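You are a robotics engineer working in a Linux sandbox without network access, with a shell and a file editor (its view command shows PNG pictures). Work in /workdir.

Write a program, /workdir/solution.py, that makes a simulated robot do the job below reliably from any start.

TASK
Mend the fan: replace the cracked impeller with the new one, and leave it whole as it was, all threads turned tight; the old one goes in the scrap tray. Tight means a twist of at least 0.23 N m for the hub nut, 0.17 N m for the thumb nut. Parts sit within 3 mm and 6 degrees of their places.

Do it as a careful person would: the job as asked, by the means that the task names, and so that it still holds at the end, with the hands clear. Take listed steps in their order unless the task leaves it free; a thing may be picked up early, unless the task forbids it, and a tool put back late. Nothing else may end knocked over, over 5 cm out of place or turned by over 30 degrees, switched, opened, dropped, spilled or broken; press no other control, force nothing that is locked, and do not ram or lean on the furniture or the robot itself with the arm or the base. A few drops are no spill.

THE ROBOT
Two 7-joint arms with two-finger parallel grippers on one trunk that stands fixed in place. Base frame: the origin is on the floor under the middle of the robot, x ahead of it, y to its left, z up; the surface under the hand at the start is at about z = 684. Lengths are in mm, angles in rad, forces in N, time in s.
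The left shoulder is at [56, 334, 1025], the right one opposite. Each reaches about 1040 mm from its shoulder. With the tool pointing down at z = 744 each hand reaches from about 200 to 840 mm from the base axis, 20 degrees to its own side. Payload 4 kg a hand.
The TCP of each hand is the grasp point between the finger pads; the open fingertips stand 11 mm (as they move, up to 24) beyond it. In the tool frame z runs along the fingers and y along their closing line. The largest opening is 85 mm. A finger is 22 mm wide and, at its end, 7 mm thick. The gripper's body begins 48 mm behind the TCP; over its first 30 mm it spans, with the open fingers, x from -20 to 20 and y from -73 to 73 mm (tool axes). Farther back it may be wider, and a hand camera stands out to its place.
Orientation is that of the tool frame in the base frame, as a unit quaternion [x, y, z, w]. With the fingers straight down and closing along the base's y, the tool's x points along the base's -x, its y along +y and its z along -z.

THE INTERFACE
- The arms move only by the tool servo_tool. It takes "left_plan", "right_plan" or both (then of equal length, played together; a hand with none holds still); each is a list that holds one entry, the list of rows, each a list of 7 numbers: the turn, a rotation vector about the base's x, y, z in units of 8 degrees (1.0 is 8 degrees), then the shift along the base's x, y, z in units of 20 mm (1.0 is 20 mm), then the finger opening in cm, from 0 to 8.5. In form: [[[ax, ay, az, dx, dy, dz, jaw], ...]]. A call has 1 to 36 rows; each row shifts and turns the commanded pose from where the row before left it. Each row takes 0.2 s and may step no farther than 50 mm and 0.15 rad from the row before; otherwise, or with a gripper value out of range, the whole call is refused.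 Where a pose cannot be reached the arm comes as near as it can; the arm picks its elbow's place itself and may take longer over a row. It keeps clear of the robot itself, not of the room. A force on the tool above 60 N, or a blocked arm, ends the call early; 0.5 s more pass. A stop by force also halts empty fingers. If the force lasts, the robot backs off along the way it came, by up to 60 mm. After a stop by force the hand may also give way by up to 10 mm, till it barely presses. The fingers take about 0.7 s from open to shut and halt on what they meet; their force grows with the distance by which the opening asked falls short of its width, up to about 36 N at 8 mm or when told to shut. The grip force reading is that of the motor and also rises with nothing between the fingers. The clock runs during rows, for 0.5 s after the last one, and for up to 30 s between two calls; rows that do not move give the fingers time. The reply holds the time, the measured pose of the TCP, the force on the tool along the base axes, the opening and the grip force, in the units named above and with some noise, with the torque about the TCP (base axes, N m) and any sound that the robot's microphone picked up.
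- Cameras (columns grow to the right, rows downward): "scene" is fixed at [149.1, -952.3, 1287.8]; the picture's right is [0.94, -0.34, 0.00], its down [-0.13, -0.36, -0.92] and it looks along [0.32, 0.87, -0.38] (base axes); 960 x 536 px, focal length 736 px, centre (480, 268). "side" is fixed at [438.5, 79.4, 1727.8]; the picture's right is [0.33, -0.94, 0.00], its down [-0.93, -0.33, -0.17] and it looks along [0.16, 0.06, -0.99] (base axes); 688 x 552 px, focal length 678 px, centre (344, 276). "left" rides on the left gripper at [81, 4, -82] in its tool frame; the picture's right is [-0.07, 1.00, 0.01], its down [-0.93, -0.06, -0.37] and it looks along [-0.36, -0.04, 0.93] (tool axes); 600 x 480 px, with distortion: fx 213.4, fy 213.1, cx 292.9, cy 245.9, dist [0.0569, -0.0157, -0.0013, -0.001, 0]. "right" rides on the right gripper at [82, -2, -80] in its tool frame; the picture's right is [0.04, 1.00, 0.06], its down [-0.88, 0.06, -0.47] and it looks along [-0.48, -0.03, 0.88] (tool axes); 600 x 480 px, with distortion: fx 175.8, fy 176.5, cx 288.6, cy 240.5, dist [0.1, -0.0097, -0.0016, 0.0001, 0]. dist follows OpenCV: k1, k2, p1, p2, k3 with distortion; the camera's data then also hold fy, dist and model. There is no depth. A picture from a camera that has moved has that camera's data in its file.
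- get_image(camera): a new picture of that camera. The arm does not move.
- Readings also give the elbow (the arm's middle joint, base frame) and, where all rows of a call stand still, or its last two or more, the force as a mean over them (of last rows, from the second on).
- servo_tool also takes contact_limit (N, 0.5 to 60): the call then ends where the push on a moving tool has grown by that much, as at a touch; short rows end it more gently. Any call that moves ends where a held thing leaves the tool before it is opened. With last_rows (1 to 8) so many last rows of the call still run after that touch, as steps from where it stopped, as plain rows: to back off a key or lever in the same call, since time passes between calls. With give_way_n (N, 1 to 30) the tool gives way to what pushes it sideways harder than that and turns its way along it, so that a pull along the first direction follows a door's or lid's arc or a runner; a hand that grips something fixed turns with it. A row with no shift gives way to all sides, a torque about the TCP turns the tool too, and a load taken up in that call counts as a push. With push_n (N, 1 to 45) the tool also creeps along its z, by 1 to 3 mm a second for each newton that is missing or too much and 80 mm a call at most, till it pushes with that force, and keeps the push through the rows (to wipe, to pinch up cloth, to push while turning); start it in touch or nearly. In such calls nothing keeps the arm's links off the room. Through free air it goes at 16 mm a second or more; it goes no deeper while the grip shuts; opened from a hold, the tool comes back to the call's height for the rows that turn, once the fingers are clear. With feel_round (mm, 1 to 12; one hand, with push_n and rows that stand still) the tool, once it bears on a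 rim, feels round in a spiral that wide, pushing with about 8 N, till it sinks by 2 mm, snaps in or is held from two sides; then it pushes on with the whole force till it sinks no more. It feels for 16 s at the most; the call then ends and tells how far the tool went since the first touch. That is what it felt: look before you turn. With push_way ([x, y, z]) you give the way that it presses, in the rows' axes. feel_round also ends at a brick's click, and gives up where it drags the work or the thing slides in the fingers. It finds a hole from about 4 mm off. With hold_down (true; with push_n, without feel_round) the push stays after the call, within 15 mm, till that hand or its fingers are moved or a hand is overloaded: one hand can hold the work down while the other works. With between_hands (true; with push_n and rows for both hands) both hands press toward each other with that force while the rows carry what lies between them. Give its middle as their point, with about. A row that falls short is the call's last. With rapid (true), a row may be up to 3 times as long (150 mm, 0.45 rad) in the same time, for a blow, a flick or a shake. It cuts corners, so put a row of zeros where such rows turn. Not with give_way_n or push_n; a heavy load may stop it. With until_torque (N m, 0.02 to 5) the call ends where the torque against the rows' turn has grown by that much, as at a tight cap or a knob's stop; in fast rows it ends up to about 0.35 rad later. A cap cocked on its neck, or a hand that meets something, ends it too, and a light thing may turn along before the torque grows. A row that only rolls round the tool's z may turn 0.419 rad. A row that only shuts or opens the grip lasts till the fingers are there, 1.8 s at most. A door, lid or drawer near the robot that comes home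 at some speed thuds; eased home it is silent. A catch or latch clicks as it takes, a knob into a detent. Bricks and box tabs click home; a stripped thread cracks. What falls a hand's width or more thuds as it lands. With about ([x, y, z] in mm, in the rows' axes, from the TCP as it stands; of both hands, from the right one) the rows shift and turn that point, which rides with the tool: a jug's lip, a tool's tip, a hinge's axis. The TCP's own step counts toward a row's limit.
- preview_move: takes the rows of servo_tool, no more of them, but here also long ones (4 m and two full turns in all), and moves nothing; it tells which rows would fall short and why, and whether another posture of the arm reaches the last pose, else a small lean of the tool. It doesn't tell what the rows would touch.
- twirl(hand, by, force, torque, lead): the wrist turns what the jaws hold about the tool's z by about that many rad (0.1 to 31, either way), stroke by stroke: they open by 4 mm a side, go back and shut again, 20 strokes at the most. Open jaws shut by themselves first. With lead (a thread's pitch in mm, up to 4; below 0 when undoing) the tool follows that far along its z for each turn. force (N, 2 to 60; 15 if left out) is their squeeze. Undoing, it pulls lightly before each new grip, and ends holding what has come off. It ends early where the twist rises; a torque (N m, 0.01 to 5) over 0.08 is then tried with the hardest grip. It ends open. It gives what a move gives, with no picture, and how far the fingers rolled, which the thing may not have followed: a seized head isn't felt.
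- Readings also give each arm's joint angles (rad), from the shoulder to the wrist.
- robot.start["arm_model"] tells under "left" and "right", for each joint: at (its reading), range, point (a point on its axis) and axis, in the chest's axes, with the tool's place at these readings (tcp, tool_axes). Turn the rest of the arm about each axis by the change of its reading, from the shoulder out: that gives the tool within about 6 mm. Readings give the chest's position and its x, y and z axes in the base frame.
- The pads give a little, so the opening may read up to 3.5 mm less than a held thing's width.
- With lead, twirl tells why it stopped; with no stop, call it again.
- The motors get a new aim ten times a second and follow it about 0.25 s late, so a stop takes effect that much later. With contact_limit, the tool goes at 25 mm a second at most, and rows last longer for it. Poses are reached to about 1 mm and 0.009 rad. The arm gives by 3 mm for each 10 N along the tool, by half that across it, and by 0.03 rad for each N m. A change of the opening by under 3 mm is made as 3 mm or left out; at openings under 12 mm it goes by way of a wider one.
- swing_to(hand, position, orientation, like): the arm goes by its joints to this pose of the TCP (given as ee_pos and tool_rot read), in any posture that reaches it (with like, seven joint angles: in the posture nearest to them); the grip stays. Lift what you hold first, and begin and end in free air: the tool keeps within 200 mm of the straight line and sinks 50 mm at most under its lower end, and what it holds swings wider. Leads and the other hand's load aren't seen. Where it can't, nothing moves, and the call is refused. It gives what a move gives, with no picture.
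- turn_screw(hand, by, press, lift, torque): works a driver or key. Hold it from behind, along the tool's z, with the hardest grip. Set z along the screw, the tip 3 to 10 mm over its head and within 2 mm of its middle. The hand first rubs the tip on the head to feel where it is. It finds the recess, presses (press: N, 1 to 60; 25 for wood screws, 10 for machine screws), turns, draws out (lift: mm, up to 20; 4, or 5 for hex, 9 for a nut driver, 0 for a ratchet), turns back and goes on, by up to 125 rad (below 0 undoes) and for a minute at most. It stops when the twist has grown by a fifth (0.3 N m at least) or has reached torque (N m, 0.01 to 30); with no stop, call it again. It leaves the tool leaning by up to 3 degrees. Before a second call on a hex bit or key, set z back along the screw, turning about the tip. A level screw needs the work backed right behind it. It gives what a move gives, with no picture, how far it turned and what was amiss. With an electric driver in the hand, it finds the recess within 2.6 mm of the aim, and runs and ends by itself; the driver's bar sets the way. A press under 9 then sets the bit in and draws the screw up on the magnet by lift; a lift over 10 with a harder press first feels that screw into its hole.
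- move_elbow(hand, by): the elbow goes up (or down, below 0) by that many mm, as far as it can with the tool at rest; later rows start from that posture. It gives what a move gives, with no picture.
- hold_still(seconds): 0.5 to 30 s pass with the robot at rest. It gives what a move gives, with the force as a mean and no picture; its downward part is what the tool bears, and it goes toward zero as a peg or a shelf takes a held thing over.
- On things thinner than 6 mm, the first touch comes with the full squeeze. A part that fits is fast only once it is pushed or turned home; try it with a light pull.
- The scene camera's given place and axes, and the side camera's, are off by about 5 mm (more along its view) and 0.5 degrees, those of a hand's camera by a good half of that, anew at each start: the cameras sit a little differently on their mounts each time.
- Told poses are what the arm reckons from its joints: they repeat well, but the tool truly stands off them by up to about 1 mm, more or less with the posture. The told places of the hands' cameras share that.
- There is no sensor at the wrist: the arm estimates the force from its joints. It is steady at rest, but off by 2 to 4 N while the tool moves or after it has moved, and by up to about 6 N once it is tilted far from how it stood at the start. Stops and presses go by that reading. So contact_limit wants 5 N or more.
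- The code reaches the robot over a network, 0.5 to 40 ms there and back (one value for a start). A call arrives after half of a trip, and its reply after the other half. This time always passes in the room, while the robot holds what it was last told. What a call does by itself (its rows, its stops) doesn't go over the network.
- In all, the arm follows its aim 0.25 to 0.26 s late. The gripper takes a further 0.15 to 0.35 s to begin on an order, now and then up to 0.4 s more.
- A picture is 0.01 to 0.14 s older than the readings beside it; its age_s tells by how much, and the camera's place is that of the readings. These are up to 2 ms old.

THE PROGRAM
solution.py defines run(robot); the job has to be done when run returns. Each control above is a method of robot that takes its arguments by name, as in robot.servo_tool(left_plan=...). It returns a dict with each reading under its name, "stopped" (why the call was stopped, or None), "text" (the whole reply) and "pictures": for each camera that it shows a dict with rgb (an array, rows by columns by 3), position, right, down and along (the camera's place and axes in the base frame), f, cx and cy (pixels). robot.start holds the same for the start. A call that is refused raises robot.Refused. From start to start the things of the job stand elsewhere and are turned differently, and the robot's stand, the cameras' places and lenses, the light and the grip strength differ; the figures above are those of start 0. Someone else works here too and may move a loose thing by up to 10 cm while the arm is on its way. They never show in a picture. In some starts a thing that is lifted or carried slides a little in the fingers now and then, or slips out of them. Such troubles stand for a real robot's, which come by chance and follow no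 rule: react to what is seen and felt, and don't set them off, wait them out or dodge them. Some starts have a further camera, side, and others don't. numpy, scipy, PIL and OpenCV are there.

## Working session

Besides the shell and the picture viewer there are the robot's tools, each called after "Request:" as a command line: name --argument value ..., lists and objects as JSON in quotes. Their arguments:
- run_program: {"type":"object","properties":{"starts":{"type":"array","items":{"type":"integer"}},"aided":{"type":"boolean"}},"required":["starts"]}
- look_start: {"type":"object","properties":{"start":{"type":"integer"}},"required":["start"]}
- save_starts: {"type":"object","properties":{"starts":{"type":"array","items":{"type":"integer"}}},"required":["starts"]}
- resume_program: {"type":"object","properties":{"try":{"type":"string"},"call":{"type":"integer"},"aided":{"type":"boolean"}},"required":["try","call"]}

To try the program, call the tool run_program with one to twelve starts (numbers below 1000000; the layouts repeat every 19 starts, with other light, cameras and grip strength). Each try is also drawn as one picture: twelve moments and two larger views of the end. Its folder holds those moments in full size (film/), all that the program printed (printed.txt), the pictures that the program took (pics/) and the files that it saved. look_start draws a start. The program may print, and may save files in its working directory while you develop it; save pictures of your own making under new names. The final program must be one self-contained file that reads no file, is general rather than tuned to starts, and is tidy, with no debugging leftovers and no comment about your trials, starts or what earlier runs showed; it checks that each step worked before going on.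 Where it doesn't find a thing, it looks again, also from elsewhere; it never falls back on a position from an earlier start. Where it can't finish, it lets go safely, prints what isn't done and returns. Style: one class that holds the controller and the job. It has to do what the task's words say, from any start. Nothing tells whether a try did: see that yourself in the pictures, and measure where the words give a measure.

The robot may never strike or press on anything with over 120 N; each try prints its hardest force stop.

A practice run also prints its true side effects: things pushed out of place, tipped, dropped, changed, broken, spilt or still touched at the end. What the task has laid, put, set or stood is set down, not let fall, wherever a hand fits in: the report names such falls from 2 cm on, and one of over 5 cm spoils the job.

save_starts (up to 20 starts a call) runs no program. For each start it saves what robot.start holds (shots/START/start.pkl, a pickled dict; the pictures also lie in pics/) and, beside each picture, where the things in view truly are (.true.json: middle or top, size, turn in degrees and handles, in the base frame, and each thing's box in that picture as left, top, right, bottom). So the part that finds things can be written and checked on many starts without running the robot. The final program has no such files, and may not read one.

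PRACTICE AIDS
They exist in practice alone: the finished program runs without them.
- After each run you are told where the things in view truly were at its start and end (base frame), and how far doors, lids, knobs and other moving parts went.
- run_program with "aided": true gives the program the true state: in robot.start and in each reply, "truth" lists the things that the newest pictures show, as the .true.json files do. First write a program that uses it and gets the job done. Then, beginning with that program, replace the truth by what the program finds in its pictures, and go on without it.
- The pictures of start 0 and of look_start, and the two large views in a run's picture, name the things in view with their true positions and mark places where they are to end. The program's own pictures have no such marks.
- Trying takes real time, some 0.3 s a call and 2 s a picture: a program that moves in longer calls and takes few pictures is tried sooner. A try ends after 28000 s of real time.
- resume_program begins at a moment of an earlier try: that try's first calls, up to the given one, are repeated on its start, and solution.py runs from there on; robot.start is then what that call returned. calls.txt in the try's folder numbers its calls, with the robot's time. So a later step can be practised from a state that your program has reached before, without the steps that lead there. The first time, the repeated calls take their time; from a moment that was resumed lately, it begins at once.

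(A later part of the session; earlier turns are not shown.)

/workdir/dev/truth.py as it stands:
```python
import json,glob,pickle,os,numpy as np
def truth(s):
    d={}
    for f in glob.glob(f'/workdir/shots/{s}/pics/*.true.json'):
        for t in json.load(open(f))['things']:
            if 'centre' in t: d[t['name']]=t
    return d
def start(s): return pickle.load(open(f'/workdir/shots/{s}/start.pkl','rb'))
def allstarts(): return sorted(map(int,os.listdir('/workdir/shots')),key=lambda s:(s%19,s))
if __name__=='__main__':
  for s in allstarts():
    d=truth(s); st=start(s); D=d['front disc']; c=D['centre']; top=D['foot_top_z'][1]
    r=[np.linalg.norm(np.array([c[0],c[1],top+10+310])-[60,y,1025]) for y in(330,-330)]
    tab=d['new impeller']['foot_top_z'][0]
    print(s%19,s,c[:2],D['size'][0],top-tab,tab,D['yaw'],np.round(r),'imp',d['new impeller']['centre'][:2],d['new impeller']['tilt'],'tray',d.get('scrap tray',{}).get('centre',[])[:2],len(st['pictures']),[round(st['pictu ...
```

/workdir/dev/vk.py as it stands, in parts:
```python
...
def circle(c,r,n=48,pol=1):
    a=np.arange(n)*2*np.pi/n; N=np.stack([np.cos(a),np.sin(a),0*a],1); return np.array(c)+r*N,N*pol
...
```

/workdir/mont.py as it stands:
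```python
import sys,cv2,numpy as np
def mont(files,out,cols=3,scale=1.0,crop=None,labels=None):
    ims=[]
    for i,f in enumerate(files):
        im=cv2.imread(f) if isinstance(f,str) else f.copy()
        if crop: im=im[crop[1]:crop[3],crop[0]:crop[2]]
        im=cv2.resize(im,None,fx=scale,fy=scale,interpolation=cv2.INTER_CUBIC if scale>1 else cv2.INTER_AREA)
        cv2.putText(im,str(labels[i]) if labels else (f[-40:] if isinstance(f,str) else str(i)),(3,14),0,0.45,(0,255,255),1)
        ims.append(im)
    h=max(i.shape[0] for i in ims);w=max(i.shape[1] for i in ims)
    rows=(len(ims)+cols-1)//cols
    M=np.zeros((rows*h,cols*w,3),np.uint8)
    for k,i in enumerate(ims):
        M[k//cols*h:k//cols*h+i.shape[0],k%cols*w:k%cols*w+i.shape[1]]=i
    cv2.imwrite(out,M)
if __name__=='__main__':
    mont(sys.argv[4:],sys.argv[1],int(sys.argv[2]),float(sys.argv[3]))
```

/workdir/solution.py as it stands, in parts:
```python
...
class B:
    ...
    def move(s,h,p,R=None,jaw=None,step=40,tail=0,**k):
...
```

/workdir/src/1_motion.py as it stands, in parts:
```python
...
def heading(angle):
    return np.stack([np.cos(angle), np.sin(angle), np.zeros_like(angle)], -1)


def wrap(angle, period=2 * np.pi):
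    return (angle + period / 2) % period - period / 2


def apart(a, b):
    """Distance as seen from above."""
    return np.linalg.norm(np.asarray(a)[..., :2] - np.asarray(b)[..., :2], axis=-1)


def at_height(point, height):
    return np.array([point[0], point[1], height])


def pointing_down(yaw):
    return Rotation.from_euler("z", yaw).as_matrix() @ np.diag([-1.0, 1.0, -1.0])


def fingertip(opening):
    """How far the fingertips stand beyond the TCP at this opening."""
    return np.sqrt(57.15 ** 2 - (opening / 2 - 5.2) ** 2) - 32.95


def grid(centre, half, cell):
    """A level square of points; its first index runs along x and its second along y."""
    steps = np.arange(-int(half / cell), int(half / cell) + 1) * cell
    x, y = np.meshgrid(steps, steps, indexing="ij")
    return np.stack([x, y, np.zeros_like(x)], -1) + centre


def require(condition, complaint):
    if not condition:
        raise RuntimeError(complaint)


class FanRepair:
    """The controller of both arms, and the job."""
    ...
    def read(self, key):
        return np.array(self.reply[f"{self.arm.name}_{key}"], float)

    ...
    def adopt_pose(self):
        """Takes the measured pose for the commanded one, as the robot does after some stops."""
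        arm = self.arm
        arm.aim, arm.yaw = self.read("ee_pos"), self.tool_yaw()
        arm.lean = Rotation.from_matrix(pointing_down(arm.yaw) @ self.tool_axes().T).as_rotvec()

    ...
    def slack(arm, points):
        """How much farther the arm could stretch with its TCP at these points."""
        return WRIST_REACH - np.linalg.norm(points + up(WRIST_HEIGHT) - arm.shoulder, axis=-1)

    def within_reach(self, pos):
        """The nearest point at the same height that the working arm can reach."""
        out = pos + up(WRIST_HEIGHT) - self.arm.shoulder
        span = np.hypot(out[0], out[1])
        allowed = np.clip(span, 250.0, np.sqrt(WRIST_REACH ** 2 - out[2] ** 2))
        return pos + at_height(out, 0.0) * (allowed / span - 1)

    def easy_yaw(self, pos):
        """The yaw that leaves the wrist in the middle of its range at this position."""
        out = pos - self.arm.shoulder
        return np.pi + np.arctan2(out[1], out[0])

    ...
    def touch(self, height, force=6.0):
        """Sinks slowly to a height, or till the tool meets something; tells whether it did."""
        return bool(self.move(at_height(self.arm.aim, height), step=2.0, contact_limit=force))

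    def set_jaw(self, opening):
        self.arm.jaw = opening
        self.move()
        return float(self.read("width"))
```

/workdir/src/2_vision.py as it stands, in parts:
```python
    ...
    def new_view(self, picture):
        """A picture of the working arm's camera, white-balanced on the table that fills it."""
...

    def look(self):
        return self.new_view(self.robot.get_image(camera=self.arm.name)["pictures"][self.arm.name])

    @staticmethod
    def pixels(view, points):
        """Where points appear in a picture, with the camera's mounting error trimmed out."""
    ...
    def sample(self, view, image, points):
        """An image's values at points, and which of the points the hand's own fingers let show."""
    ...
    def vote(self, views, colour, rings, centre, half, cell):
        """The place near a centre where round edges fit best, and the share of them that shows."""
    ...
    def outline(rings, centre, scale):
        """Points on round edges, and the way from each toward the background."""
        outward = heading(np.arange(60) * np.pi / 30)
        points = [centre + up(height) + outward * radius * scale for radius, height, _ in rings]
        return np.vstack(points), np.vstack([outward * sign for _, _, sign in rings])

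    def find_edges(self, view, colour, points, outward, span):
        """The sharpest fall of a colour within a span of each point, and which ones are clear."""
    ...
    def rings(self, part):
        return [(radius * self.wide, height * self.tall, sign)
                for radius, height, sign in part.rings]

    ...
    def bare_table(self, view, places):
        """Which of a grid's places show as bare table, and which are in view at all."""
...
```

```bash
cd /workdir && cat > src/3_survey.py <<'E'

    # ---- getting about ----

    def hang(self):
        """How far the fingertips, or the foot of what they hold, lie below the TCP."""
        return -self.held.offset[2] if self.held else fingertip(10.0)

    def travel(self, pos, yaw):
        """Goes to a pose, just high enough to clear what stands on the way."""
        way = np.linspace(self.arm.aim, pos, 40)
        girth = max(self.held.radius * self.wide if self.held else 0.0, 55.0) + 15
        top = self.table
        for part in self.parts:
            if part.where == "fan":
                centre, radius, foot = self.fan, 110.0, part.seat
            else:
                centre, radius, foot = part.pos, part.radius, 0.0
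            if part is not self.held and centre is not None:
                if apart(way, centre).min() < radius * self.wide + girth:
                    top = max(top, self.table + (foot + part.height) * self.tall)
        if apart(way, self.fan).min() < 110 * self.wide + girth:
            top = max(top, self.table + self.guard.perch * self.tall)
        height = max(top + 14 + self.hang(), min(self.arm.aim[2], pos[2]))
        if self.arm.aim[2] < height:
            self.move(self.within_reach(at_height(self.arm.aim, height)))
        self.move(self.within_reach(at_height(pos, max(height, pos[2]))), yaw)
        if pos[2] < height:
            self.move(pos, step=25.0)

    def look_at(self, point, distance, radius=0.0, twist=0.0):
        """Looks down on a point from a distance, with a circle of this radius in the picture."""
        eye, sight = self.arm.camera
        beyond = max(0.0, radius + 12 - distance * np.tan(sight))
        yaw = self.easy_yaw(point) + twist
        pos = point + up(distance) - pointing_down(yaw) @ (eye + [beyond, 0, 0])
        self.travel(self.within_reach(pos), yaw)
        if not self.held and self.arm.jaw < 85:
            self.set_jaw(85.0)
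        return self.look()

    def use(self, arm):
        """Makes this the working arm, after drawing the other one out of its way."""
        if arm is not self.arm:
            self.withdraw()
            self.arm = arm

    def withdraw(self):
        rest = np.array([340.0, self.arm.side * 470.0, self.table + 300])
        self.travel(rest, self.easy_yaw(rest))

    # ---- taking stock ----

    def survey(self):
        """Pictures of the table from both hands, which end with their wrists in mid range."""
        views = []
        height = max(arm.aim[2] for arm in self.arms)
        for arm in sorted(self.arms, key=lambda arm: arm.side * arm.aim[1]):
            self.arm = arm
            view = self.look()
            along = view.axes[:, 2] @ view.tool
            sight = np.arctan(0.9 * view.lens["cy"] / view.lens["f"]) + np.arcsin(along[0])
            arm.camera = (view.eye - view.tcp) @ view.tool, sight
            joints = self.read("joint angles")
            joints[::2] = 0.2 * arm.side, 0.0, 0.0, 0.0
            self.reply = self.robot.swing_to(
                hand=arm.name, position=[430.0, arm.side * 270.0, float(height)],
                orientation=Rotation.from_matrix(pointing_down(np.pi)).as_quat().tolist(),
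                like=joints.tolist())
            require(not self.reply["stopped"], f"the {arm.name} arm was stopped on its way")
            arm.yaw = np.pi
            self.adopt_pose()
            views += [view, self.look()]
        return views

    def find_fan(self, views):
        """The centre and radius of the disc's rim, roughly."""
        lowest = min(view.tcp[2] for view in views)
        for shift in ([90, -60, 0], [-170, 0, 0], [90, 160, 0], None):
            centre, score, radius = max(
                ((*self.vote(views[-4:], "white", [(radius, 0.0, 1)], [560, 0, height], 320, 5.0),
                  radius) for height in np.arange(lowest - 420, lowest - 60, 10)
                 for radius in (68, 74, 80, 86)), key=lambda found: found[1])
            if score > 0.62:
                centre, scale = self.fit(views, "white", [(radius, 0.0, 1)], centre, True)
                return centre, radius * scale
            require(shift, "the fan is nowhere to be seen")
            for self.arm in self.arms:
                self.move(self.within_reach(self.arm.aim + np.multiply(shift, [1, self.arm.side, 1])))
                views.append(self.look())

    def feel_height(self, point, doubt):
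        """The height of the surface near a point, as the shut fingertips feel it."""
        tip = fingertip(0.0)
        self.travel(point + up(tip + doubt), self.clear_yaw(point))
        self.set_jaw(0.0)
        require(self.touch(point[2] + tip - doubt), "the fingers felt nothing under them")
        height = self.read("ee_pos")[2] - tip
        self.move(self.arm.aim + up(12))
        return height

    def map_table(self, views):
        """Notes where the table is bare, apart from the loose things that lie on it."""
        self.places = grid([520.0, 0.0, self.table], 600, CELL)[50:-50]
        bare = np.any([self.bare_table(view, self.places)[0] for view in views], 0)
        for part in (self.new, self.tray):
            if part.pos is not None:
                bare |= apart(self.places, part.pos) < part.radius * self.wide + 18
        bare = ndimage.binary_closing(bare)
        pieces = ndimage.label(ndimage.binary_opening(bare, iterations=3))[0]
        bare = pieces == np.bincount(pieces[pieces > 0]).argmax()
        self.open_room = ndimage.distance_transform_edt(bare) * CELL

    def take_stock(self):
        """Finds the fan and the loose things, trims the camera and feels the heights."""
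        views = self.survey()
        rim, radius = self.find_fan(views)
        disc, rim_height = self.disc, self.disc.seat + self.disc.rings[0][1]
        self.wide = self.tall = radius / disc.radius
        self.fan, self.table = rim, rim[2] - rim_height * self.tall
        self.arm, self.worker = sorted(self.arms, key=lambda arm: self.slack(arm, rim))
        self.use(self.worker)
        close = [self.look_at(rim, distance, radius, twist)
                 for distance, twist in ((240, 0.0), (200, -1.7), (165, 0.0), (200, 1.7))]
        rim, scale = self.fit(close, "white", [(radius, 0.0, 1)], rim, True, trim=True)
        knob = self.feel_height(rim + up(22 * self.tall), 14)
        self.table = knob - 125 * self.tall
        self.map_table(views + close)
        self.table = self.feel_height(self.free_spot(self.hub_nut, [self.worker]), 30)
        self.tall = (knob - self.table) / (disc.seat + disc.height)
        rim, rescale = self.fit(close, "white", [(radius * scale, 0.0, 1)],
                                at_height(rim, self.table + rim_height * self.tall), trim=True)
        self.wide = radius * scale * rescale / disc.radius
        self.fan = at_height(rim, self.table)
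        disc.pos = self.fan + up(disc.seat * self.tall)
        return views + close

    def room(self, points, least_height=0.0):
        """How far points lie from anything on the table that is at least so high."""
        cells = (points[..., :2] - self.places[0, 0, :2]) / CELL
        room = ndimage.map_coordinates(self.open_room, np.moveaxis(cells, -1, 0), order=1)
        for part in self.parts:
            if part.where == "table" and part.pos is not None and part.height >= least_height:
                room = np.minimum(room, apart(points, part.pos) - part.radius * self.wide)
        return room

    def clear_yaw(self, pos):
        return self.easy_yaw(pos)

    def free_spot(self, part, arms):
        places = self.places
        spare = np.minimum(self.room(places) - part.radius * self.wide - 32,
                           self.room(places, 50) - 80)
        for arm in arms:
            spare = np.minimum(spare, self.slack(arm, places + up(150)) - 15)
            spare = np.minimum(spare, apart(places, arm.shoulder) - 340)
        cost = apart(places, self.fan) - 20 * np.minimum(spare, 0)
        return places[np.unravel_index(cost.argmin(), cost.shape)]
E
cat > dev/tail.py <<'E'


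# ======== development only ========
import pickle as _pk, re as _re, time as _time, traceback as _tb, base64 as _b64, zlib as _zl
np.set_printoptions(suppress=True, precision=1, linewidth=220)
_LOG = open("log.txt", "w")
def _log(*a):
    print(*a, file=_LOG, flush=True)
class _Robot:
    def __init__(s, r, n0=0):
        s.r = r; s.start = r.start; s.Refused = r.Refused; s.n = n0; s.job = None; s.truth = []
    def __getattr__(s, name):
        def call(**k):
            try:
                o = getattr(s.r, name)(**k)
            finally:
                s.n += 1
            J = s.job; h = J.arm.name
            if name == "get_image":
                s.truth = [t for t in o.get("truth") or [] if "centre" in t]
                return o
            extra = [l for l in o["text"].split("\n") if not l.startswith(("left_", "right_", "chest", "time_s", "left joints allow", "right joints allow", "stops so far"))]
            extra = _re.sub(r"stopped in row \d+ \(\w+ hand\): the force on the tool changed[^|]*", "TOUCH", "|".join(extra))
            R = Rotation.from_quat(o[h + "_tool_rot"]).as_matrix()
            opt = {a: b for a, b in k.items() if not a.endswith("_plan") and a not in ("hand", "like", "orientation")}
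            _log("      #%d %.0fs" % (s.n, o["time_s"]), h[0], name[:5], np.array(o[h + "_ee_pos"]), "yaw %.1f" % np.degrees(np.arctan2(-R[0, 1], R[1, 1])), "F", np.array(o[h + "_ft_force"]), "Mz", o[h + "_moment"][2], "w", o[h + "_width"], o[h + "_gripper_force"], "j7", o[h + "_joint angles"][6], opt or "", extra)
            return o
        return call
def _short(v):
    if isinstance(v, Record): return getattr(v, "name", "view")
    if isinstance(v, (list, tuple)): return "[" + ",".join(_short(x) for x in v) + "]"
    if isinstance(v, (float, np.floating)): return "%.3f" % v
    return str(v)
def _wrap(name):
    f = getattr(FanRepair, name)
    def g(s, *a, **k):
        _log(">", name, _short(a), k or "", "#%d" % s.robot.n)
        if name in _SAVE:
            _pk.dump({x: y for x, y in s.__dict__.items() if x not in ("robot", "reply", "places")}, open("state_%03d.pkl" % s.robot.n, "wb"))
        try:
            r = f(s, *a, **k)
        except Exception as e:
            _log("!!", name, repr(e)); raise
        if r is not None: _log("<", name, _short(r))
        for p in a:
            if isinstance(p, Record) and hasattr(p, "where") and name in _CMP and p.pos is not None:
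                ts = [t for t in s.robot.truth if p.name in t["name"]]
                if ts:
                    t = min(ts, key=lambda t: apart(t["centre"], p.pos))
                    _log("  CMP", p.name, p.pos, "err", p.pos - [*t["centre"][:2], t["foot_top_z"][0]], "yaw %.1f" % np.degrees(p.yaw), t["yaw"], "tilt", t["tilt"])
        return r
    setattr(FanRepair, name, g)
_SAVE = ("take_off", "put_on")
_CMP = ("locate",)
for _n in "find_fan feel_height take_stock free_spot locate take_off put_on grasp set_down insert unscrew screw_on use measure_fan find_tray scrap press_home checked_spot in_hand".split():
    if hasattr(FanRepair, _n): _wrap(_n)
_views = {}
_look = FanRepair.look
def _look2(s):
    v = _look(s)
    _views[s.robot.n] = dict(hand=v.arm.name, lens={a: b for a, b in v.lens.items() if a != "rgb"}, jaw=v.jaw, tcp=v.tcp, tool=v.tool, trim=v.arm.trim.copy(), truth=s.robot.truth, table=s.table, wide=s.wide, tall=s.tall, held=s.held and s.held.name)
    _pk.dump(_views, open("views.pkl", "wb"))
    _log("      #%d PIC" % s.robot.n)
    return v
FanRepair.look = _look2
def _dev(robot, body, n0=0, state=None):
    r = _Robot(robot, n0); J = FanRepair(r); r.job = J
    if state:
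        J.__dict__.update(_pk.loads(_zl.decompress(_b64.b64decode(state))))
        J.places = grid([520.0, 0.0, J.table], 600, CELL)[50:-50]
    try:
        body(J)
    except Exception:
        _log(_tb.format_exc()); print(_tb.format_exc()[-600:])
    _log("END table", J.table, "wide", J.wide, "tall", J.tall, "fan", J.fan, "trim", [a.trim.round(2).tolist() for a in J.arms])
E
cat > build.py <<'E'
import sys,glob
src=''.join(open(f).read() for f in sorted(glob.glob('/workdir/src/*.py')))
if len(sys.argv)>1:
    src+=open('/workdir/dev/tail.py').read()+'\n'+open(sys.argv[1]).read()
if len(sys.argv)>2:
    import base64,zlib
    src+='\n_STATE=%r\n_N0=%d\n'%(base64.b64encode(zlib.compress(open(sys.argv[2],'rb').read())),int(sys.argv[2].split('_')[-1][:-4]))
open('/workdir/solution.py','w').write(src)
compile(src,'solution.py','exec')
E
cat > dev/x_stock.py <<'E'
def run(robot):
    _dev(robot, lambda J: J.take_stock())
E
python3 build.py dev/x_stock.py
```

```text
(no output)
```

Request:
run_program --starts '[42,37]' --aided true

```text
start 42: the program ran to its end; ended at 57 s after 26 calls; force stops 0; side effects: none; picture: runs/011_start42/film.png
truly, at the start (base frame, mm): new impeller middle [436.0, 120.0, 818.0], turned -145.0 degrees; finger guard middle [639.0, 3.0, 900.0], turned -84.0 degrees; hub nut middle [639.0, 3.0, 891.0], turned -84.0 degrees; thumb nut middle [631.0, 74.0, 891.0], turned -84.0 degrees; thumb nut middle [646.0, -68.0, 891.0], turned -84.0 degrees; front disc middle [639.0, 3.0, 908.0], turned -84.0 degrees; cracked impeller middle [640.0, 3.0, 867.0], turned -84.0 degrees; scrap tray top [684.0, -240.0, 808.0], turned -89.0 degrees; scrap tray middle [684.0, -240.0, 820.0], turned -89.0 degrees
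truly, at the end (base frame, mm): new impeller middle [436.0, 120.0, 818.0], turned -145.0 degrees; finger guard middle [639.0, 3.0, 900.0], turned -84.0 degrees; hub nut middle [639.0, 3.0, 891.0], turned -84.0 degrees; thumb nut middle [646.0, -68.0, 891.0], turned -84.0 degrees; front disc middle [639.0, 3.0, 908.0], turned -84.0 degrees; cracked impeller middle [640.0, 3.0, 867.0], turned -84.0 degrees; scrap tray top [684.0, -240.0, 808.0], turned -89.0 degrees; scrap tray middle [684.0, -240.0, 820.0], turned -89.0 degrees; leaflet middle [911.0, 35.0, 953.0], turned -89.0 degrees

start 37: the program ran to its end; ended at 51 s after 25 calls; force stops 0; side effects: none; picture: runs/011_start37/film.png
truly, at the start (base frame, mm): new impeller middle [505.0, 27.0, 668.0], turned -177.0 degrees; finger guard middle [459.0, -130.0, 733.0], turned -97.0 degrees; thumb nut middle [467.0, -64.0, 726.0], turned -97.0 degrees; thumb nut middle [451.0, -197.0, 726.0], turned -97.0 degrees; front disc middle [459.0, -130.0, 739.0], turned -97.0 degrees; cracked impeller middle [460.0, -130.0, 707.0], turned -97.0 degrees; scrap tray top [345.0, -426.0, 661.0], turned -40.0 degrees; leaflet middle [777.0, -67.0, 774.0], turned -85.0 degrees; scrap tray middle [345.0, -426.0, 670.0], turned -40.0 degrees
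truly, at the end (base frame, mm): new impeller middle [505.0, 27.0, 668.0], turned -177.0 degrees; finger guard middle [459.0, -130.0, 733.0], turned -97.0 degrees; thumb nut middle [467.0, -64.0, 726.0], turned -97.0 degrees; thumb nut middle [451.0, -197.0, 726.0], turned -97.0 degrees; front disc middle [459.0, -130.0, 739.0], turned -97.0 degrees; cracked impeller middle [460.0, -130.0, 707.0], turned -97.0 degrees; scrap tray top [345.0, -426.0, 661.0], turned -40.0 degrees; leaflet middle [777.0, -67.0, 774.0], turned -85.0 degrees; scrap tray middle [345.0, -426.0, 670.0], turned -40.0 degrees
```

```bash
cd /workdir; ls runs/011_start42 runs/011_start42/pics; cat runs/011_start42/log.txt; grep -v "^      " runs/011_start37/log.txt; tail -3 runs/011_start42/calls.txt
```

```text
runs/011_start42:
calls.txt
film
film.png
log.txt
pics
printed.txt
solution.py
views.pkl

runs/011_start42/pics:
000_left.json
000_left.png
000_right.json
000_right.png
000_scene.json
000_scene.png
000_side.json
000_side.png
001_right.json
001_right.png
004_right.json
004_right.png
005_left.json
005_left.png
008_left.json
008_left.png
012_left.json
012_left.png
015_left.json
015_left.png
017_left.json
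017_left.png
020_left.json
020_left.png
> take_stock []  #0
      #1 PIC
      #2 9s r swing [ 429.9 -269.7 1154.2] yaw -180.0 F [-0.3  0.6  1.1] Mz -0.02 w 85.3 0.1 j7 -0.183 {'position': [430.0, -270.0, 1154.1]} 
      #3 PIC
      #4 PIC
      #5 18s l swing [ 430.   269.7 1153.9] yaw 179.8 F [ 0.3  0.4 -0.6] Mz -0.17 w 85.3 0.1 j7 -0.138 {'position': [430.0, 270.0, 1154.1]} 
      #6 PIC
> find_fan [[view,view,view,view]]  #6
< find_fan [[642.4   1.9 927.4],82.131]
> use [left]  #6
      #7 24s r servo [ 339.8 -470.8 1114.7] yaw 153.2 F [-0.6 -0.3  1. ] Mz -0.06 w 85.3 0.1 j7 0.007  
      #8 26s l servo [ 574.6   46.1 1082.2] yaw 150.9 F [-1.1  1.7  0.6] Mz -0.09 w 85.3 0.1 j7 -0.002  
      #9 PIC
      #10 30s l servo [ 654.3   80.7 1042.2] yaw 53.5 F [ 0.4  1.4 -0.3] Mz -0.05 w 85.3 0.0 j7 1.763  
      #11 PIC
      #12 33s l servo [ 565.6   51.2 1007.2] yaw 150.8 F [0.1 2.  0.2] Mz -0.09 w 85.3 0.0 j7 0.012  
      #13 PIC
      #14 36s l servo [ 579.9  -50.5 1041.8] yaw -111.8 F [-0.4  1.3  0. ] Mz -0.08 w 85.3 0.0 j7 -1.754  
      #15 PIC
> feel_height [[639.1   1.3 946.6],14]  #15
      #16 39s l servo [640.1   2.  989. ] yaw 150.3 F [-0.6  0.3 -0.8] Mz -0.07 w 85.3 0.1 j7 0.026  
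      #17 40s l servo [640.1   1.7 985.1] yaw 150.5 F [-0.3  0.4 -0.6] Mz -0.18 w 85.3 0.0 j7 0.024  
      #18 42s l servo [640.1   1.8 984.7] yaw 150.5 F [ 0.2  0.9 -1.2] Mz -0.08 w 0.0 42.4 j7 0.024  
      #19 44s l servo [639.7   2.3 977.7] yaw 150.5 F [-0.3  1.3  0.3] Mz 0.01 w 0.0 42.9 j7 0.026 {'contact_limit': 6.0} TOUCH
      #20 45s l servo [640.2   2.2 989.4] yaw 150.5 F [-0.8  0.9 -0.7] Mz -0.23 w 0.0 42.4 j7 0.023  
< feel_height 953.737
> free_spot [hub nut,[left]]  #20
< free_spot [488.  -28.  816.9]
> feel_height [[488.  -28.  816.9],30]  #20
      #21 46s l servo [639.9   2.2 991.9] yaw 150.5 F [-0.7  1.  -0.5] Mz -0.08 w 0.0 43.0 j7 0.023  
      #22 48s l servo [489.1 -27.5 991.5] yaw 140.5 F [-0.6  0.2 -1.5] Mz -0.12 w 0.0 43.0 j7 0.016  
      #23 50s l servo [489.2 -27.3 871.1] yaw 140.5 F [-0.6  1.3  0.3] Mz -0.11 w 0.0 43.1 j7 0.017  
      #24 51s l servo [489.2 -27.4 871.1] yaw 140.5 F [-0.6  1.4  0.2] Mz -0.11 w 0.0 43.0 j7 0.017  
      #25 56s l servo [488.7 -27.7 826.9] yaw 140.5 F [-1.  1.  1.] Mz -0.07 w 0.0 42.6 j7 0.017 {'contact_limit': 6.0} TOUCH
      #26 57s l servo [488.6 -27.3 838.8] yaw 140.5 F [-0.7  0.4  0.6] Mz -0.18 w 0.0 43.1 j7 0.017  
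< feel_height 802.937
< take_stock [view,view,view,view,view,view,view,view]
END table 802.9370621035954 wide 1.1254267655833048 tall 1.2054356514788176 fan [639.1   1.3 802.9] trim [[8.17, -2.35, -4.74, -1.31, -3.73, 6.3], [0.0, 0.0, 0.0, 0.0, 0.0, 0.0]]
> take_stock []  #0
> find_fan [[view,view,view,view]]  #6
< find_fan [[ 460.7 -130.   751.2],76.696]
> use [right]  #6
> feel_height [[ 459.4 -131.   778.1],14]  #15
< feel_height 775.137
> free_spot [hub nut,[right]]  #19
< free_spot [ 588.  -136.   647.3]
> feel_height [[ 588.  -136.   647.3],30]  #19
< feel_height 657.437
< take_stock [view,view,view,view,view,view,view,view]
END table 657.4370621035954 wide 1.0148993945951934 tall 0.9408473221422866 fan [ 459.4 -131.   657.4] trim [[0.0, 0.0, 0.0, 0.0, 0.0, 0.0], [-0.37, 0.17, 1.28, 0.15, -0.1, -0.02]]
24 50.9 s servo_tool
25 56.5 s servo_tool
26 57.2 s servo_tool
```

```bash
cd /workdir && sed -i 's/lens={a: b for a, b in v.lens.items() if a != "rgb"}/png=cv2.imencode(".png", np.ascontiguousarray(v.lens["rgb"]))[1].tobytes(), lens={a: b for a, b in v.lens.items() if a != "rgb"}/; s/    _views\[s.robot.n\] = dict(/    d = dict(/; s/    _pk.dump(_views, open("views.pkl", "wb"))/    _pk.dump((s.robot.n, d), _VIEWS); _VIEWS.flush()/; s/^_views = {}/_VIEWS = open("views.pkl", "wb")/' dev/tail.py
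cat > dev/off.py <<'E'
"""offline access to recorded views"""
import sys,glob,pickle,time,os; sys.path.insert(0,'/workdir/dev'); sys.path.insert(0,'/workdir')
from truth import truth,start
from mont import mont
exec(''.join(open(f).read() for f in sorted(glob.glob('/workdir/src/*.py'))))
np.set_printoptions(suppress=True,precision=2,linewidth=200)
def load(run):
    J=FanRepair(Record(start=start(0))); f=open(f'/workdir/runs/{run}/views.pkl','rb'); D={}
    while True:
        try: o=pickle.load(f)
        except Exception: break
        if isinstance(o,dict):
            fs=[x for x in sorted(glob.glob(f'/workdir/runs/{run}/pics/*.png')) if '/000_' not in x]
            for (n,d),x in zip(o.items(),fs): d['rgb']=cv2.imread(x)[:,:,::-1]; D[n]=d
        else:
            o[1]['rgb']=cv2.imdecode(np.frombuffer(o[1]['png'],np.uint8),1); D[o[0]]=o[1]
    V={}
    for n,d in D.items():
        h=d['hand']; J.arm=[a for a in J.arms if a.name==h][0]
        J.reply={h+'_width':d['jaw'],h+'_ee_pos':d['tcp'],h+'_tool_rot':Rotation.from_matrix(d['tool']).as_quat()}
        V[n]=J.new_view(dict(d['lens'],rgb=d['rgb'])); V[n].d=d; V[n].n=n; J.arm.trim=d['trim']
    J.table,J.wide,J.tall=d['table'],d['wide'],d['tall']
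    return J,V
def bgr(v): return v.rgb.clip(0,255).astype(np.uint8)[:,:,::-1].copy()
def dots(im,px,col=(0,0,255),k=1):
    for p in px.reshape(-1,2): cv2.circle(im,tuple(np.round(((p+.5)*k-.5)*16).astype(int).tolist()),16,col,-1,cv2.LINE_AA,4)
    return im
def ortho(J,v,c,half,cell):
    u=J.pixels(v,grid(c,half,cell)).astype(np.float32)
    return cv2.remap(bgr(v),u[...,0],u[...,1],cv2.INTER_CUBIC)
E
cat > /tmp/a.py <<'E'
exec(open('/workdir/dev/off.py').read())
ims=[]
for run,c,r in(('011_start42',[639,3,927.4],81.5),('011_start37',[459.4,-131,754],76)):
  J,V=load(run)
  for v in list(V.values())[4:]:
    P,N=J.outline([(r,0,1)],np.array(c),1); e,ok=J.find_edges(v,'white',P,N,10)
    ims.append(dots(dots(bgr(v),J.pixels(v,P),(0,255,0)),J.pixels(v,e[ok])))
mont(ims,'/workdir/v/m.png',4,1.3,(130,0,470,320))
E
python3 /tmp/a.py
```

```text
(no output)
```

View /workdir/v/m.png

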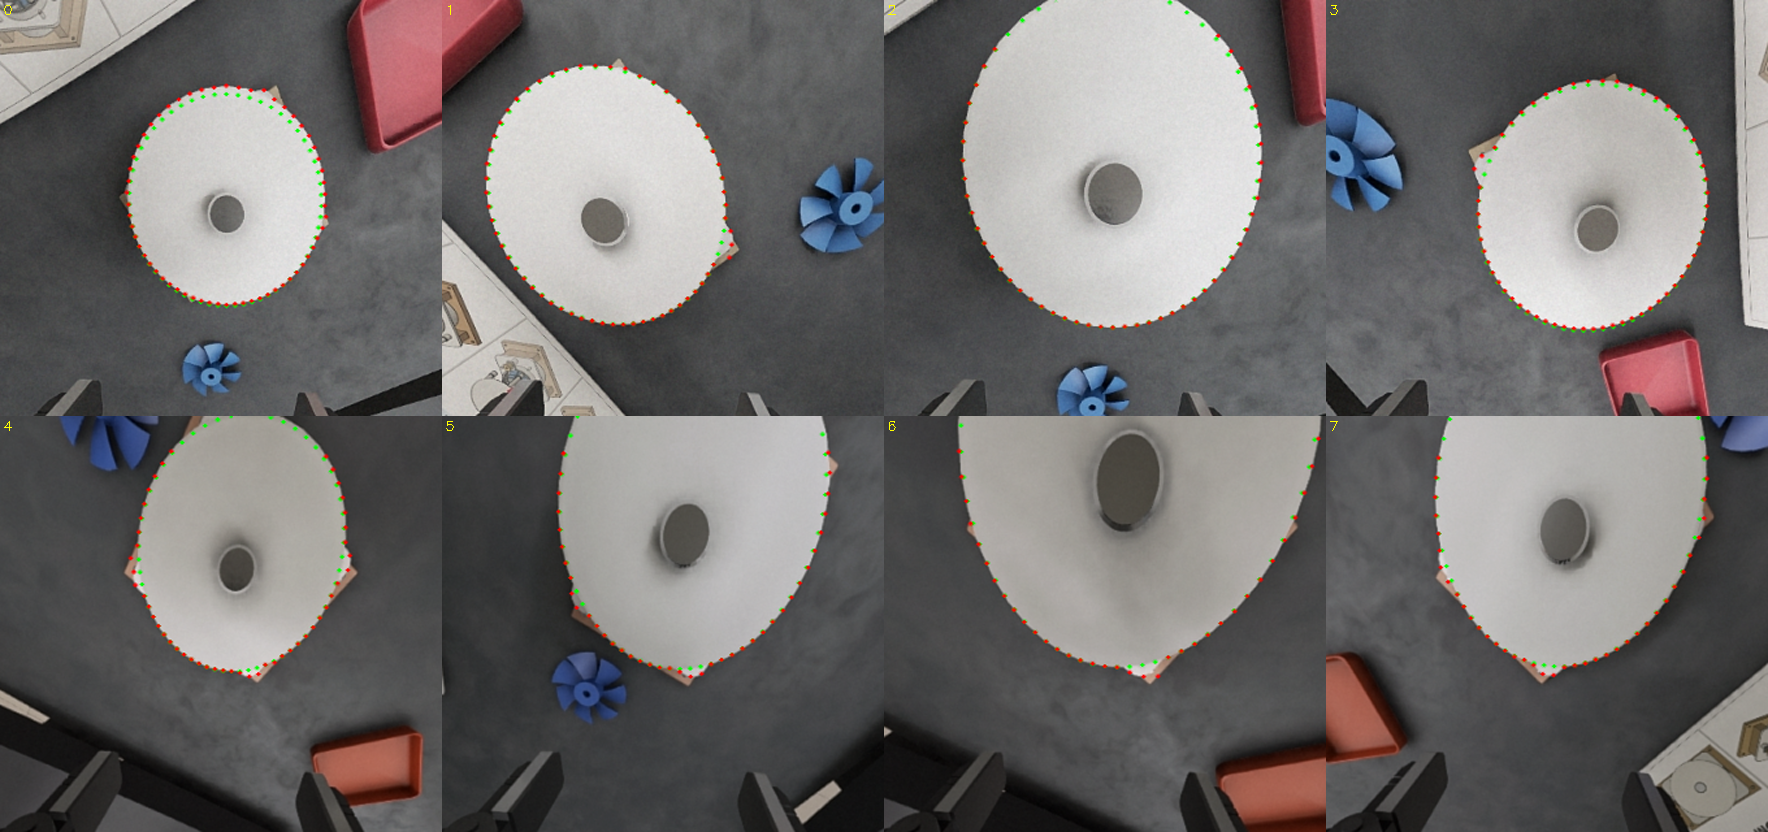

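```bash
cd /workdir && python3 - <<'E'
def sub(p,a,b):
    t=open(p).read(); assert a in t,a; open(p,'w').write(t.replace(a,b))
sub('src/3_survey.py','(eye + [beyond, 0, 0])','(eye - [beyond, 0, 0])')
sub('src/3_survey.py','''        if not self.held and self.arm.jaw < 85:
            self.set_jaw(85.0)
''','''        if not self.held:
            self.arm.jaw = 85.0
''')
sub('src/2_vision.py','''    def look(self):
''','''    def look(self):
        """Lets the arm come to rest and takes a picture."""
        self.move(rest=1)
''')
E
cat > dev/ed.py <<'E'
def sub(p,a,b):
    import glob
    p=glob.glob('/workdir/src/%s*.py'%p)[0] if len(str(p))==1 else p
    t=open(p).read(); assert t.count(a)==1,(t.count(a),a); open(p,'w').write(t.replace(a,b))
E
cat > /tmp/a.py <<'E'
exec(open('/workdir/dev/off.py').read())
ims=[]
for run in('011_start42','011_start37'):
  J,V=load(run); V=list(V.values())
  for a in J.arms: a.trim=np.zeros(6)
  J.map_table(V)
  for v in V[:4]:
    u=J.pixels(v,J.places).astype(np.float32); o=cv2.remap(bgr(v),u[...,0],u[...,1],cv2.INTER_LINEAR); b,s=J.bare_table(v,J.places)
    o[~s]//=3; o[...,1][b]+=40; ims.append(o[::-1,::-1])
  ims.append(cv2.applyColorMap(J.open_room.clip(0,255).astype(np.uint8),cv2.COLORMAP_TURBO)[::-1,::-1])
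mont(ims,'/workdir/v/m.png',5,1.2)
E
python3 /tmp/a.py
```

```text
(no output)
```

View /workdir/v/m.png

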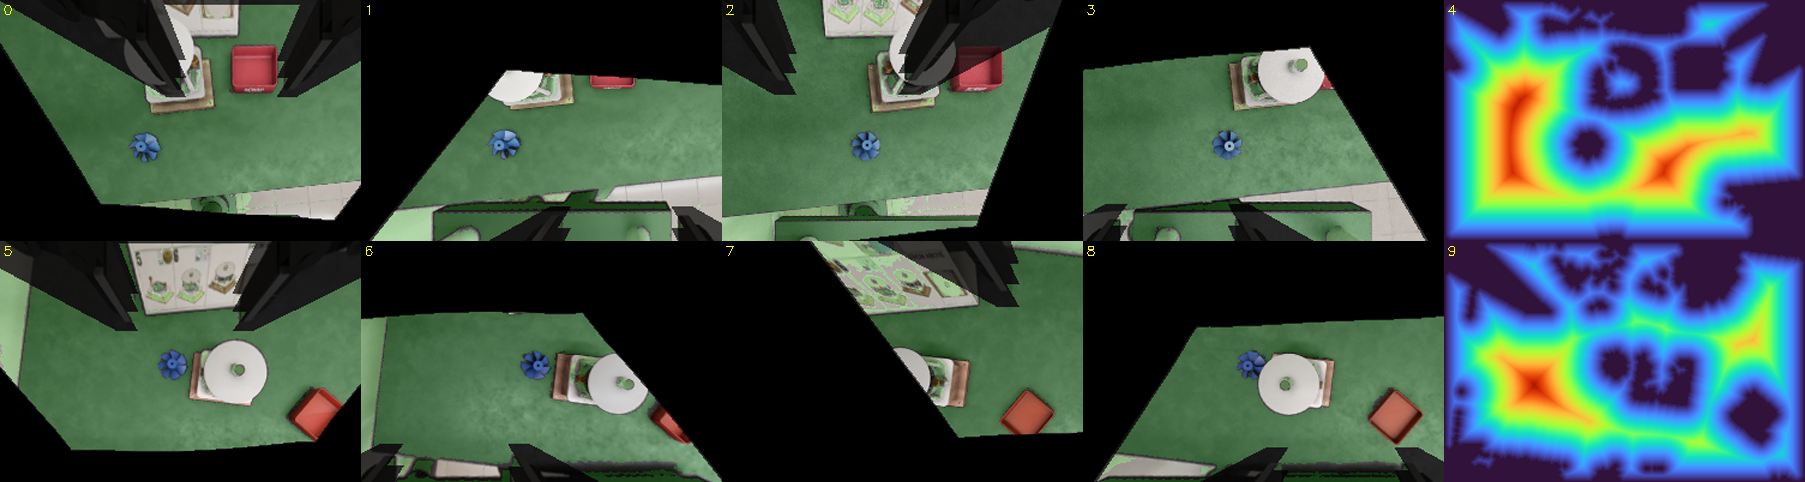

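```bash
cd /workdir && cat > /tmp/a.py <<'E'
exec(open('/workdir/dev/off.py').read())
from truth import allstarts
def hs(J,v,P):
    c=np.stack([J.sample(v,v.rgb[...,k],P)[0] for k in range(3)],-1); seen=J.sample(v,v.rgb[...,0],P)[1]
    if seen.mean()<.6: return '      -       '
    c=np.median(c[seen],0); h=cv2.cvtColor((c/255).astype(np.float32)[None,None],cv2.COLOR_RGB2HSV)[0,0]
    return '%4d %.2f %.2f'%(wrap(h[0]-90,360)+90,h[1],np.ptp(c)/v.dark)
for s in allstarts():
    st=start(s); J=FanRepair(Record(start=st)); d=truth(s); D=d['front disc']; tab=d['new impeller']['foot_top_z'][0]; k=D['size'][0]/150; out=[]
    for J.arm in J.arms:
        v=J.new_view(st['pictures'][J.arm.name])
        a=np.radians(D['yaw']); B=at_height(D['centre'],tab+8)+heading(a-np.pi/2)*80*k+heading(a)*np.linspace(-50,50,9)[:,None]
        out.append(' | '.join([hs(J,v,grid(np.array(d['scrap tray']['centre']),25,5)) if 'scrap tray' in d else ' '*14,hs(J,v,B),hs(J,v,grid(np.array(d['new impeller']['centre']),20,4))])+' d%3d w%3d'%(v.dark,np.median(J.sample(v,v.rgb.min(2),grid(at_height(D['centre'],D['foot_top_z'][1]-20),45,5))[0]))))
    print('%5d'%s,' || '.join(out))
E
python3 /tmp/a.py
```

```text
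  File "/tmp/a.py", line 13
    out.append(' | '.join([hs(J,v,grid(np.array(d['scrap tray']['centre']),25,5)) if 'scrap tray' in d else ' '*14,hs(J,v,B),hs(J,v,grid(np.array(d['new impeller']['centre']),20,4))])+' d%3d w%3d'%(v.dark,np.median(J.sample(v,v.rgb.min(2),grid(at_height(D['centre'],D['foot_top_z'][1]-20),45,5))[0]))))
                                                                                                                                                                                                                                                                                                             ^
SyntaxError: unmatched ')'
```

```bash
cd /workdir && sed -i 's/45,5))\[0\]))))/45,5))[0])))/' /tmp/a.py && python3 /tmp/a.py
```

```text
    0   -1 0.62 1.17 |   23 0.23 0.22 |  216 0.62 0.96 d135 w247 ||    1 0.65 1.15 |   28 0.34 0.41 |  216 0.56 0.82 d107 w202
   19    5 0.57 1.26 |   42 0.35 0.34 |  219 0.59 0.88 d 73 w178 ||    9 0.68 1.22 |   47 0.42 0.35 |  220 0.57 0.84 d 89 w169
    1   16 0.81 1.49 |   11 0.03 0.03 |  225 0.65 0.77 d122 w233 ||   14 0.88 1.69 |   33 0.03 0.02 |  224 0.62 1.05 d115 w220
    2   -4 0.73 1.60 |  -22 0.01 0.01 |  214 0.69 1.00 d 77 w173 ||   -8 0.73 1.33 |   17 0.19 0.15 |  210 0.60 1.02 d 94 w191
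   21    2 0.68 1.58 |   36 0.01 0.01 |       -        d 88 w216 ||   -1 0.71 1.56 |   17 0.01 0.01 |  216 0.63 1.03 d 98 w209
 1009   -2 0.63 0.99 |   43 0.25 0.20 |  211 0.60 0.60 d 91 w182 ||   -7 0.64 0.93 |   50 0.05 0.04 |  210 0.53 0.71 d 86 w 98
    3                |  -15 0.02 0.02 |  213 0.59 0.82 d102 w217 ||                |   16 0.11 0.08 |  214 0.57 0.73 d128 w240
   22                |   33 0.11 0.09 |  219 0.53 0.73 d 87 w167 ||                |   23 0.14 0.11 |  218 0.56 0.76 d111 w244
    4                |   29 0.15 0.12 |  218 0.59 0.87 d107 w111 ||                |   30 0.20 0.15 |  217 0.58 0.86 d103 w180
   23       -        |   44 0.20 0.14 |  223 0.64 1.06 d 92 w228 ||    3 0.74 1.71 |    6 0.01 0.01 |  218 0.68 0.89 d 84 w 59
   42   -4 0.58 1.18 |   78 0.03 0.02 |  213 0.56 0.79 d 93 w 41 ||   -3 0.60 1.25 |   29 0.24 0.19 |  213 0.54 0.87 d 90 w 41
   61       -        |   22 0.12 0.09 |  211 0.60 0.89 d112 w246 ||   -6 0.59 1.24 |   31 0.21 0.17 |  212 0.52 0.73 d110 w 82
   80       -        |   21 0.03 0.02 |  217 0.60 0.97 d 97 w181 ||    4 0.70 1.50 |   35 0.46 0.49 |  217 0.62 1.05 d107 w 44
   99                |   29 0.33 0.33 |  211 0.60 0.90 d100 w241 ||                |   23 0.14 0.10 |  212 0.64 1.04 d 67 w130
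  118                |  -59 0.01 0.01 |  221 0.65 0.99 d 95 w151 ||                |   19 0.10 0.08 |  219 0.64 1.08 d 99 w214
    5    7 0.61 0.96 |  178 0.01 0.00 |  218 0.49 0.65 d120 w233 ||   10 0.67 1.00 |   96 0.00 0.00 |  219 0.52 0.66 d124 w229
   24   10 0.83 1.99 |  146 0.01 0.01 |  223 0.68 1.07 d 71 w176 ||       -        |   35 0.08 0.05 |  221 0.64 1.16 d 98 w213
50013   -1 0.57 1.06 |  120 0.01 0.01 |  217 0.51 0.78 d 90 w209 ||    0 0.60 1.19 |   14 0.13 0.10 |  215 0.51 0.83 d 96 w218
    6    7 0.65 1.21 |   38 0.02 0.02 |  220 0.57 0.75 d106 w222 ||    3 0.62 1.08 |   15 0.08 0.05 |  218 0.54 0.61 d118 w218
    7    3 0.57 1.07 |   30 0.10 0.07 |  218 0.53 0.69 d 96 w204 ||   -3 0.61 1.27 |   66 0.01 0.01 |  215 0.57 0.71 d 88 w192
   26                |   89 0.01 0.01 |  211 0.70 0.83 d 88 w205 ||                |  234 0.03 0.02 |  214 0.69 0.63 d 76 w166
    8    9 0.61 1.21 |  245 0.00 0.00 |  223 0.58 0.56 d 92 w196 ||   12 0.76 1.29 |   22 0.11 0.07 |  221 0.51 0.77 d108 w194
    9    9 0.73 1.55 |  -59 0.00 0.00 |  221 0.61 0.97 d 97 w112 ||       -        |   25 0.26 0.20 |  221 0.63 1.20 d 97 w219
   28                |       -        |  211 0.75 0.71 d122 w 36 ||                |   20 0.05 0.03 |  214 0.69 0.73 d106 w140
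   47   -2 0.65 1.30 |  -17 0.03 0.02 |  216 0.67 0.77 d 74 w114 ||    1 0.67 1.24 |   26 0.37 0.45 |  218 0.52 0.90 d 75 w 29
   66   -8 0.72 1.70 |   35 0.23 0.21 |  212 0.73 0.75 d 97 w 48 ||       -        |   35 0.29 0.26 |  210 0.65 1.02 d120 w248
   10   -5 0.56 0.94 |  252 0.02 0.02 |  214 0.33 0.38 d113 w216 ||       -        |   -9 0.01 0.01 |  211 0.58 0.71 d114 w216
   29   11 0.73 1.85 |   32 0.02 0.02 |  222 0.63 1.20 d 83 w209 ||       -        |   43 0.01 0.01 |  220 0.59 1.20 d104 w253
   11   -2 0.61 1.16 |   31 0.11 0.08 |  215 0.61 0.72 d101 w216 ||       -        |   18 0.06 0.04 |  209 0.50 0.78 d101 w 61
   12   10 0.75 1.51 |  -14 0.01 0.01 |  222 0.63 0.94 d103 w210 ||    6 0.77 1.67 |   41 0.36 0.38 |  220 0.65 1.13 d 98 w210
   13   -3 0.68 1.24 |   39 0.01 0.01 |  215 0.64 0.71 d105 w210 ||       -        |   26 0.26 0.31 |  215 0.60 0.82 d 99 w194
   32    7 0.71 1.68 |   50 0.08 0.07 |  219 0.59 0.78 d 75 w202 ||       -        |   35 0.23 0.18 |  222 0.65 1.29 d 80 w205
   14                |   52 0.02 0.02 |  215 0.69 0.95 d 87 w204 ||                |   40 0.37 0.38 |  215 0.56 0.77 d 86 w188
   15   -6 0.60 0.98 |  184 0.02 0.02 |  211 0.56 0.64 d109 w202 ||    1 0.59 0.86 |   29 0.01 0.01 |  216 0.54 0.64 d121 w215
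   16   -7 0.43 1.00 |  240 0.00 0.00 |  212 0.55 0.85 d105 w239 ||   -9 0.56 1.33 |   24 0.09 0.06 |  211 0.61 0.92 d 98 w216
 1004    5 0.59 1.16 |   56 0.08 0.06 |  222 0.68 0.99 d113 w178 ||    3 0.60 1.29 |   37 0.05 0.03 |  221 0.62 0.87 d 89 w185
   17   -4 0.65 1.66 |   13 0.07 0.06 |  213 0.64 1.12 d 81 w200 ||   -6 0.70 1.57 |   11 0.11 0.07 |       -        d 95 w202
   18   -1 0.49 1.05 |   22 0.05 0.04 |  217 0.58 0.80 d104 w215 ||   -5 0.45 0.79 |       -        |       -        d105 w  0
   37    6 0.59 1.41 |  -14 0.02 0.01 |  221 0.65 0.97 d 77 w177 ||   11 0.62 1.20 |       -        |       -        d 96 w  0
```

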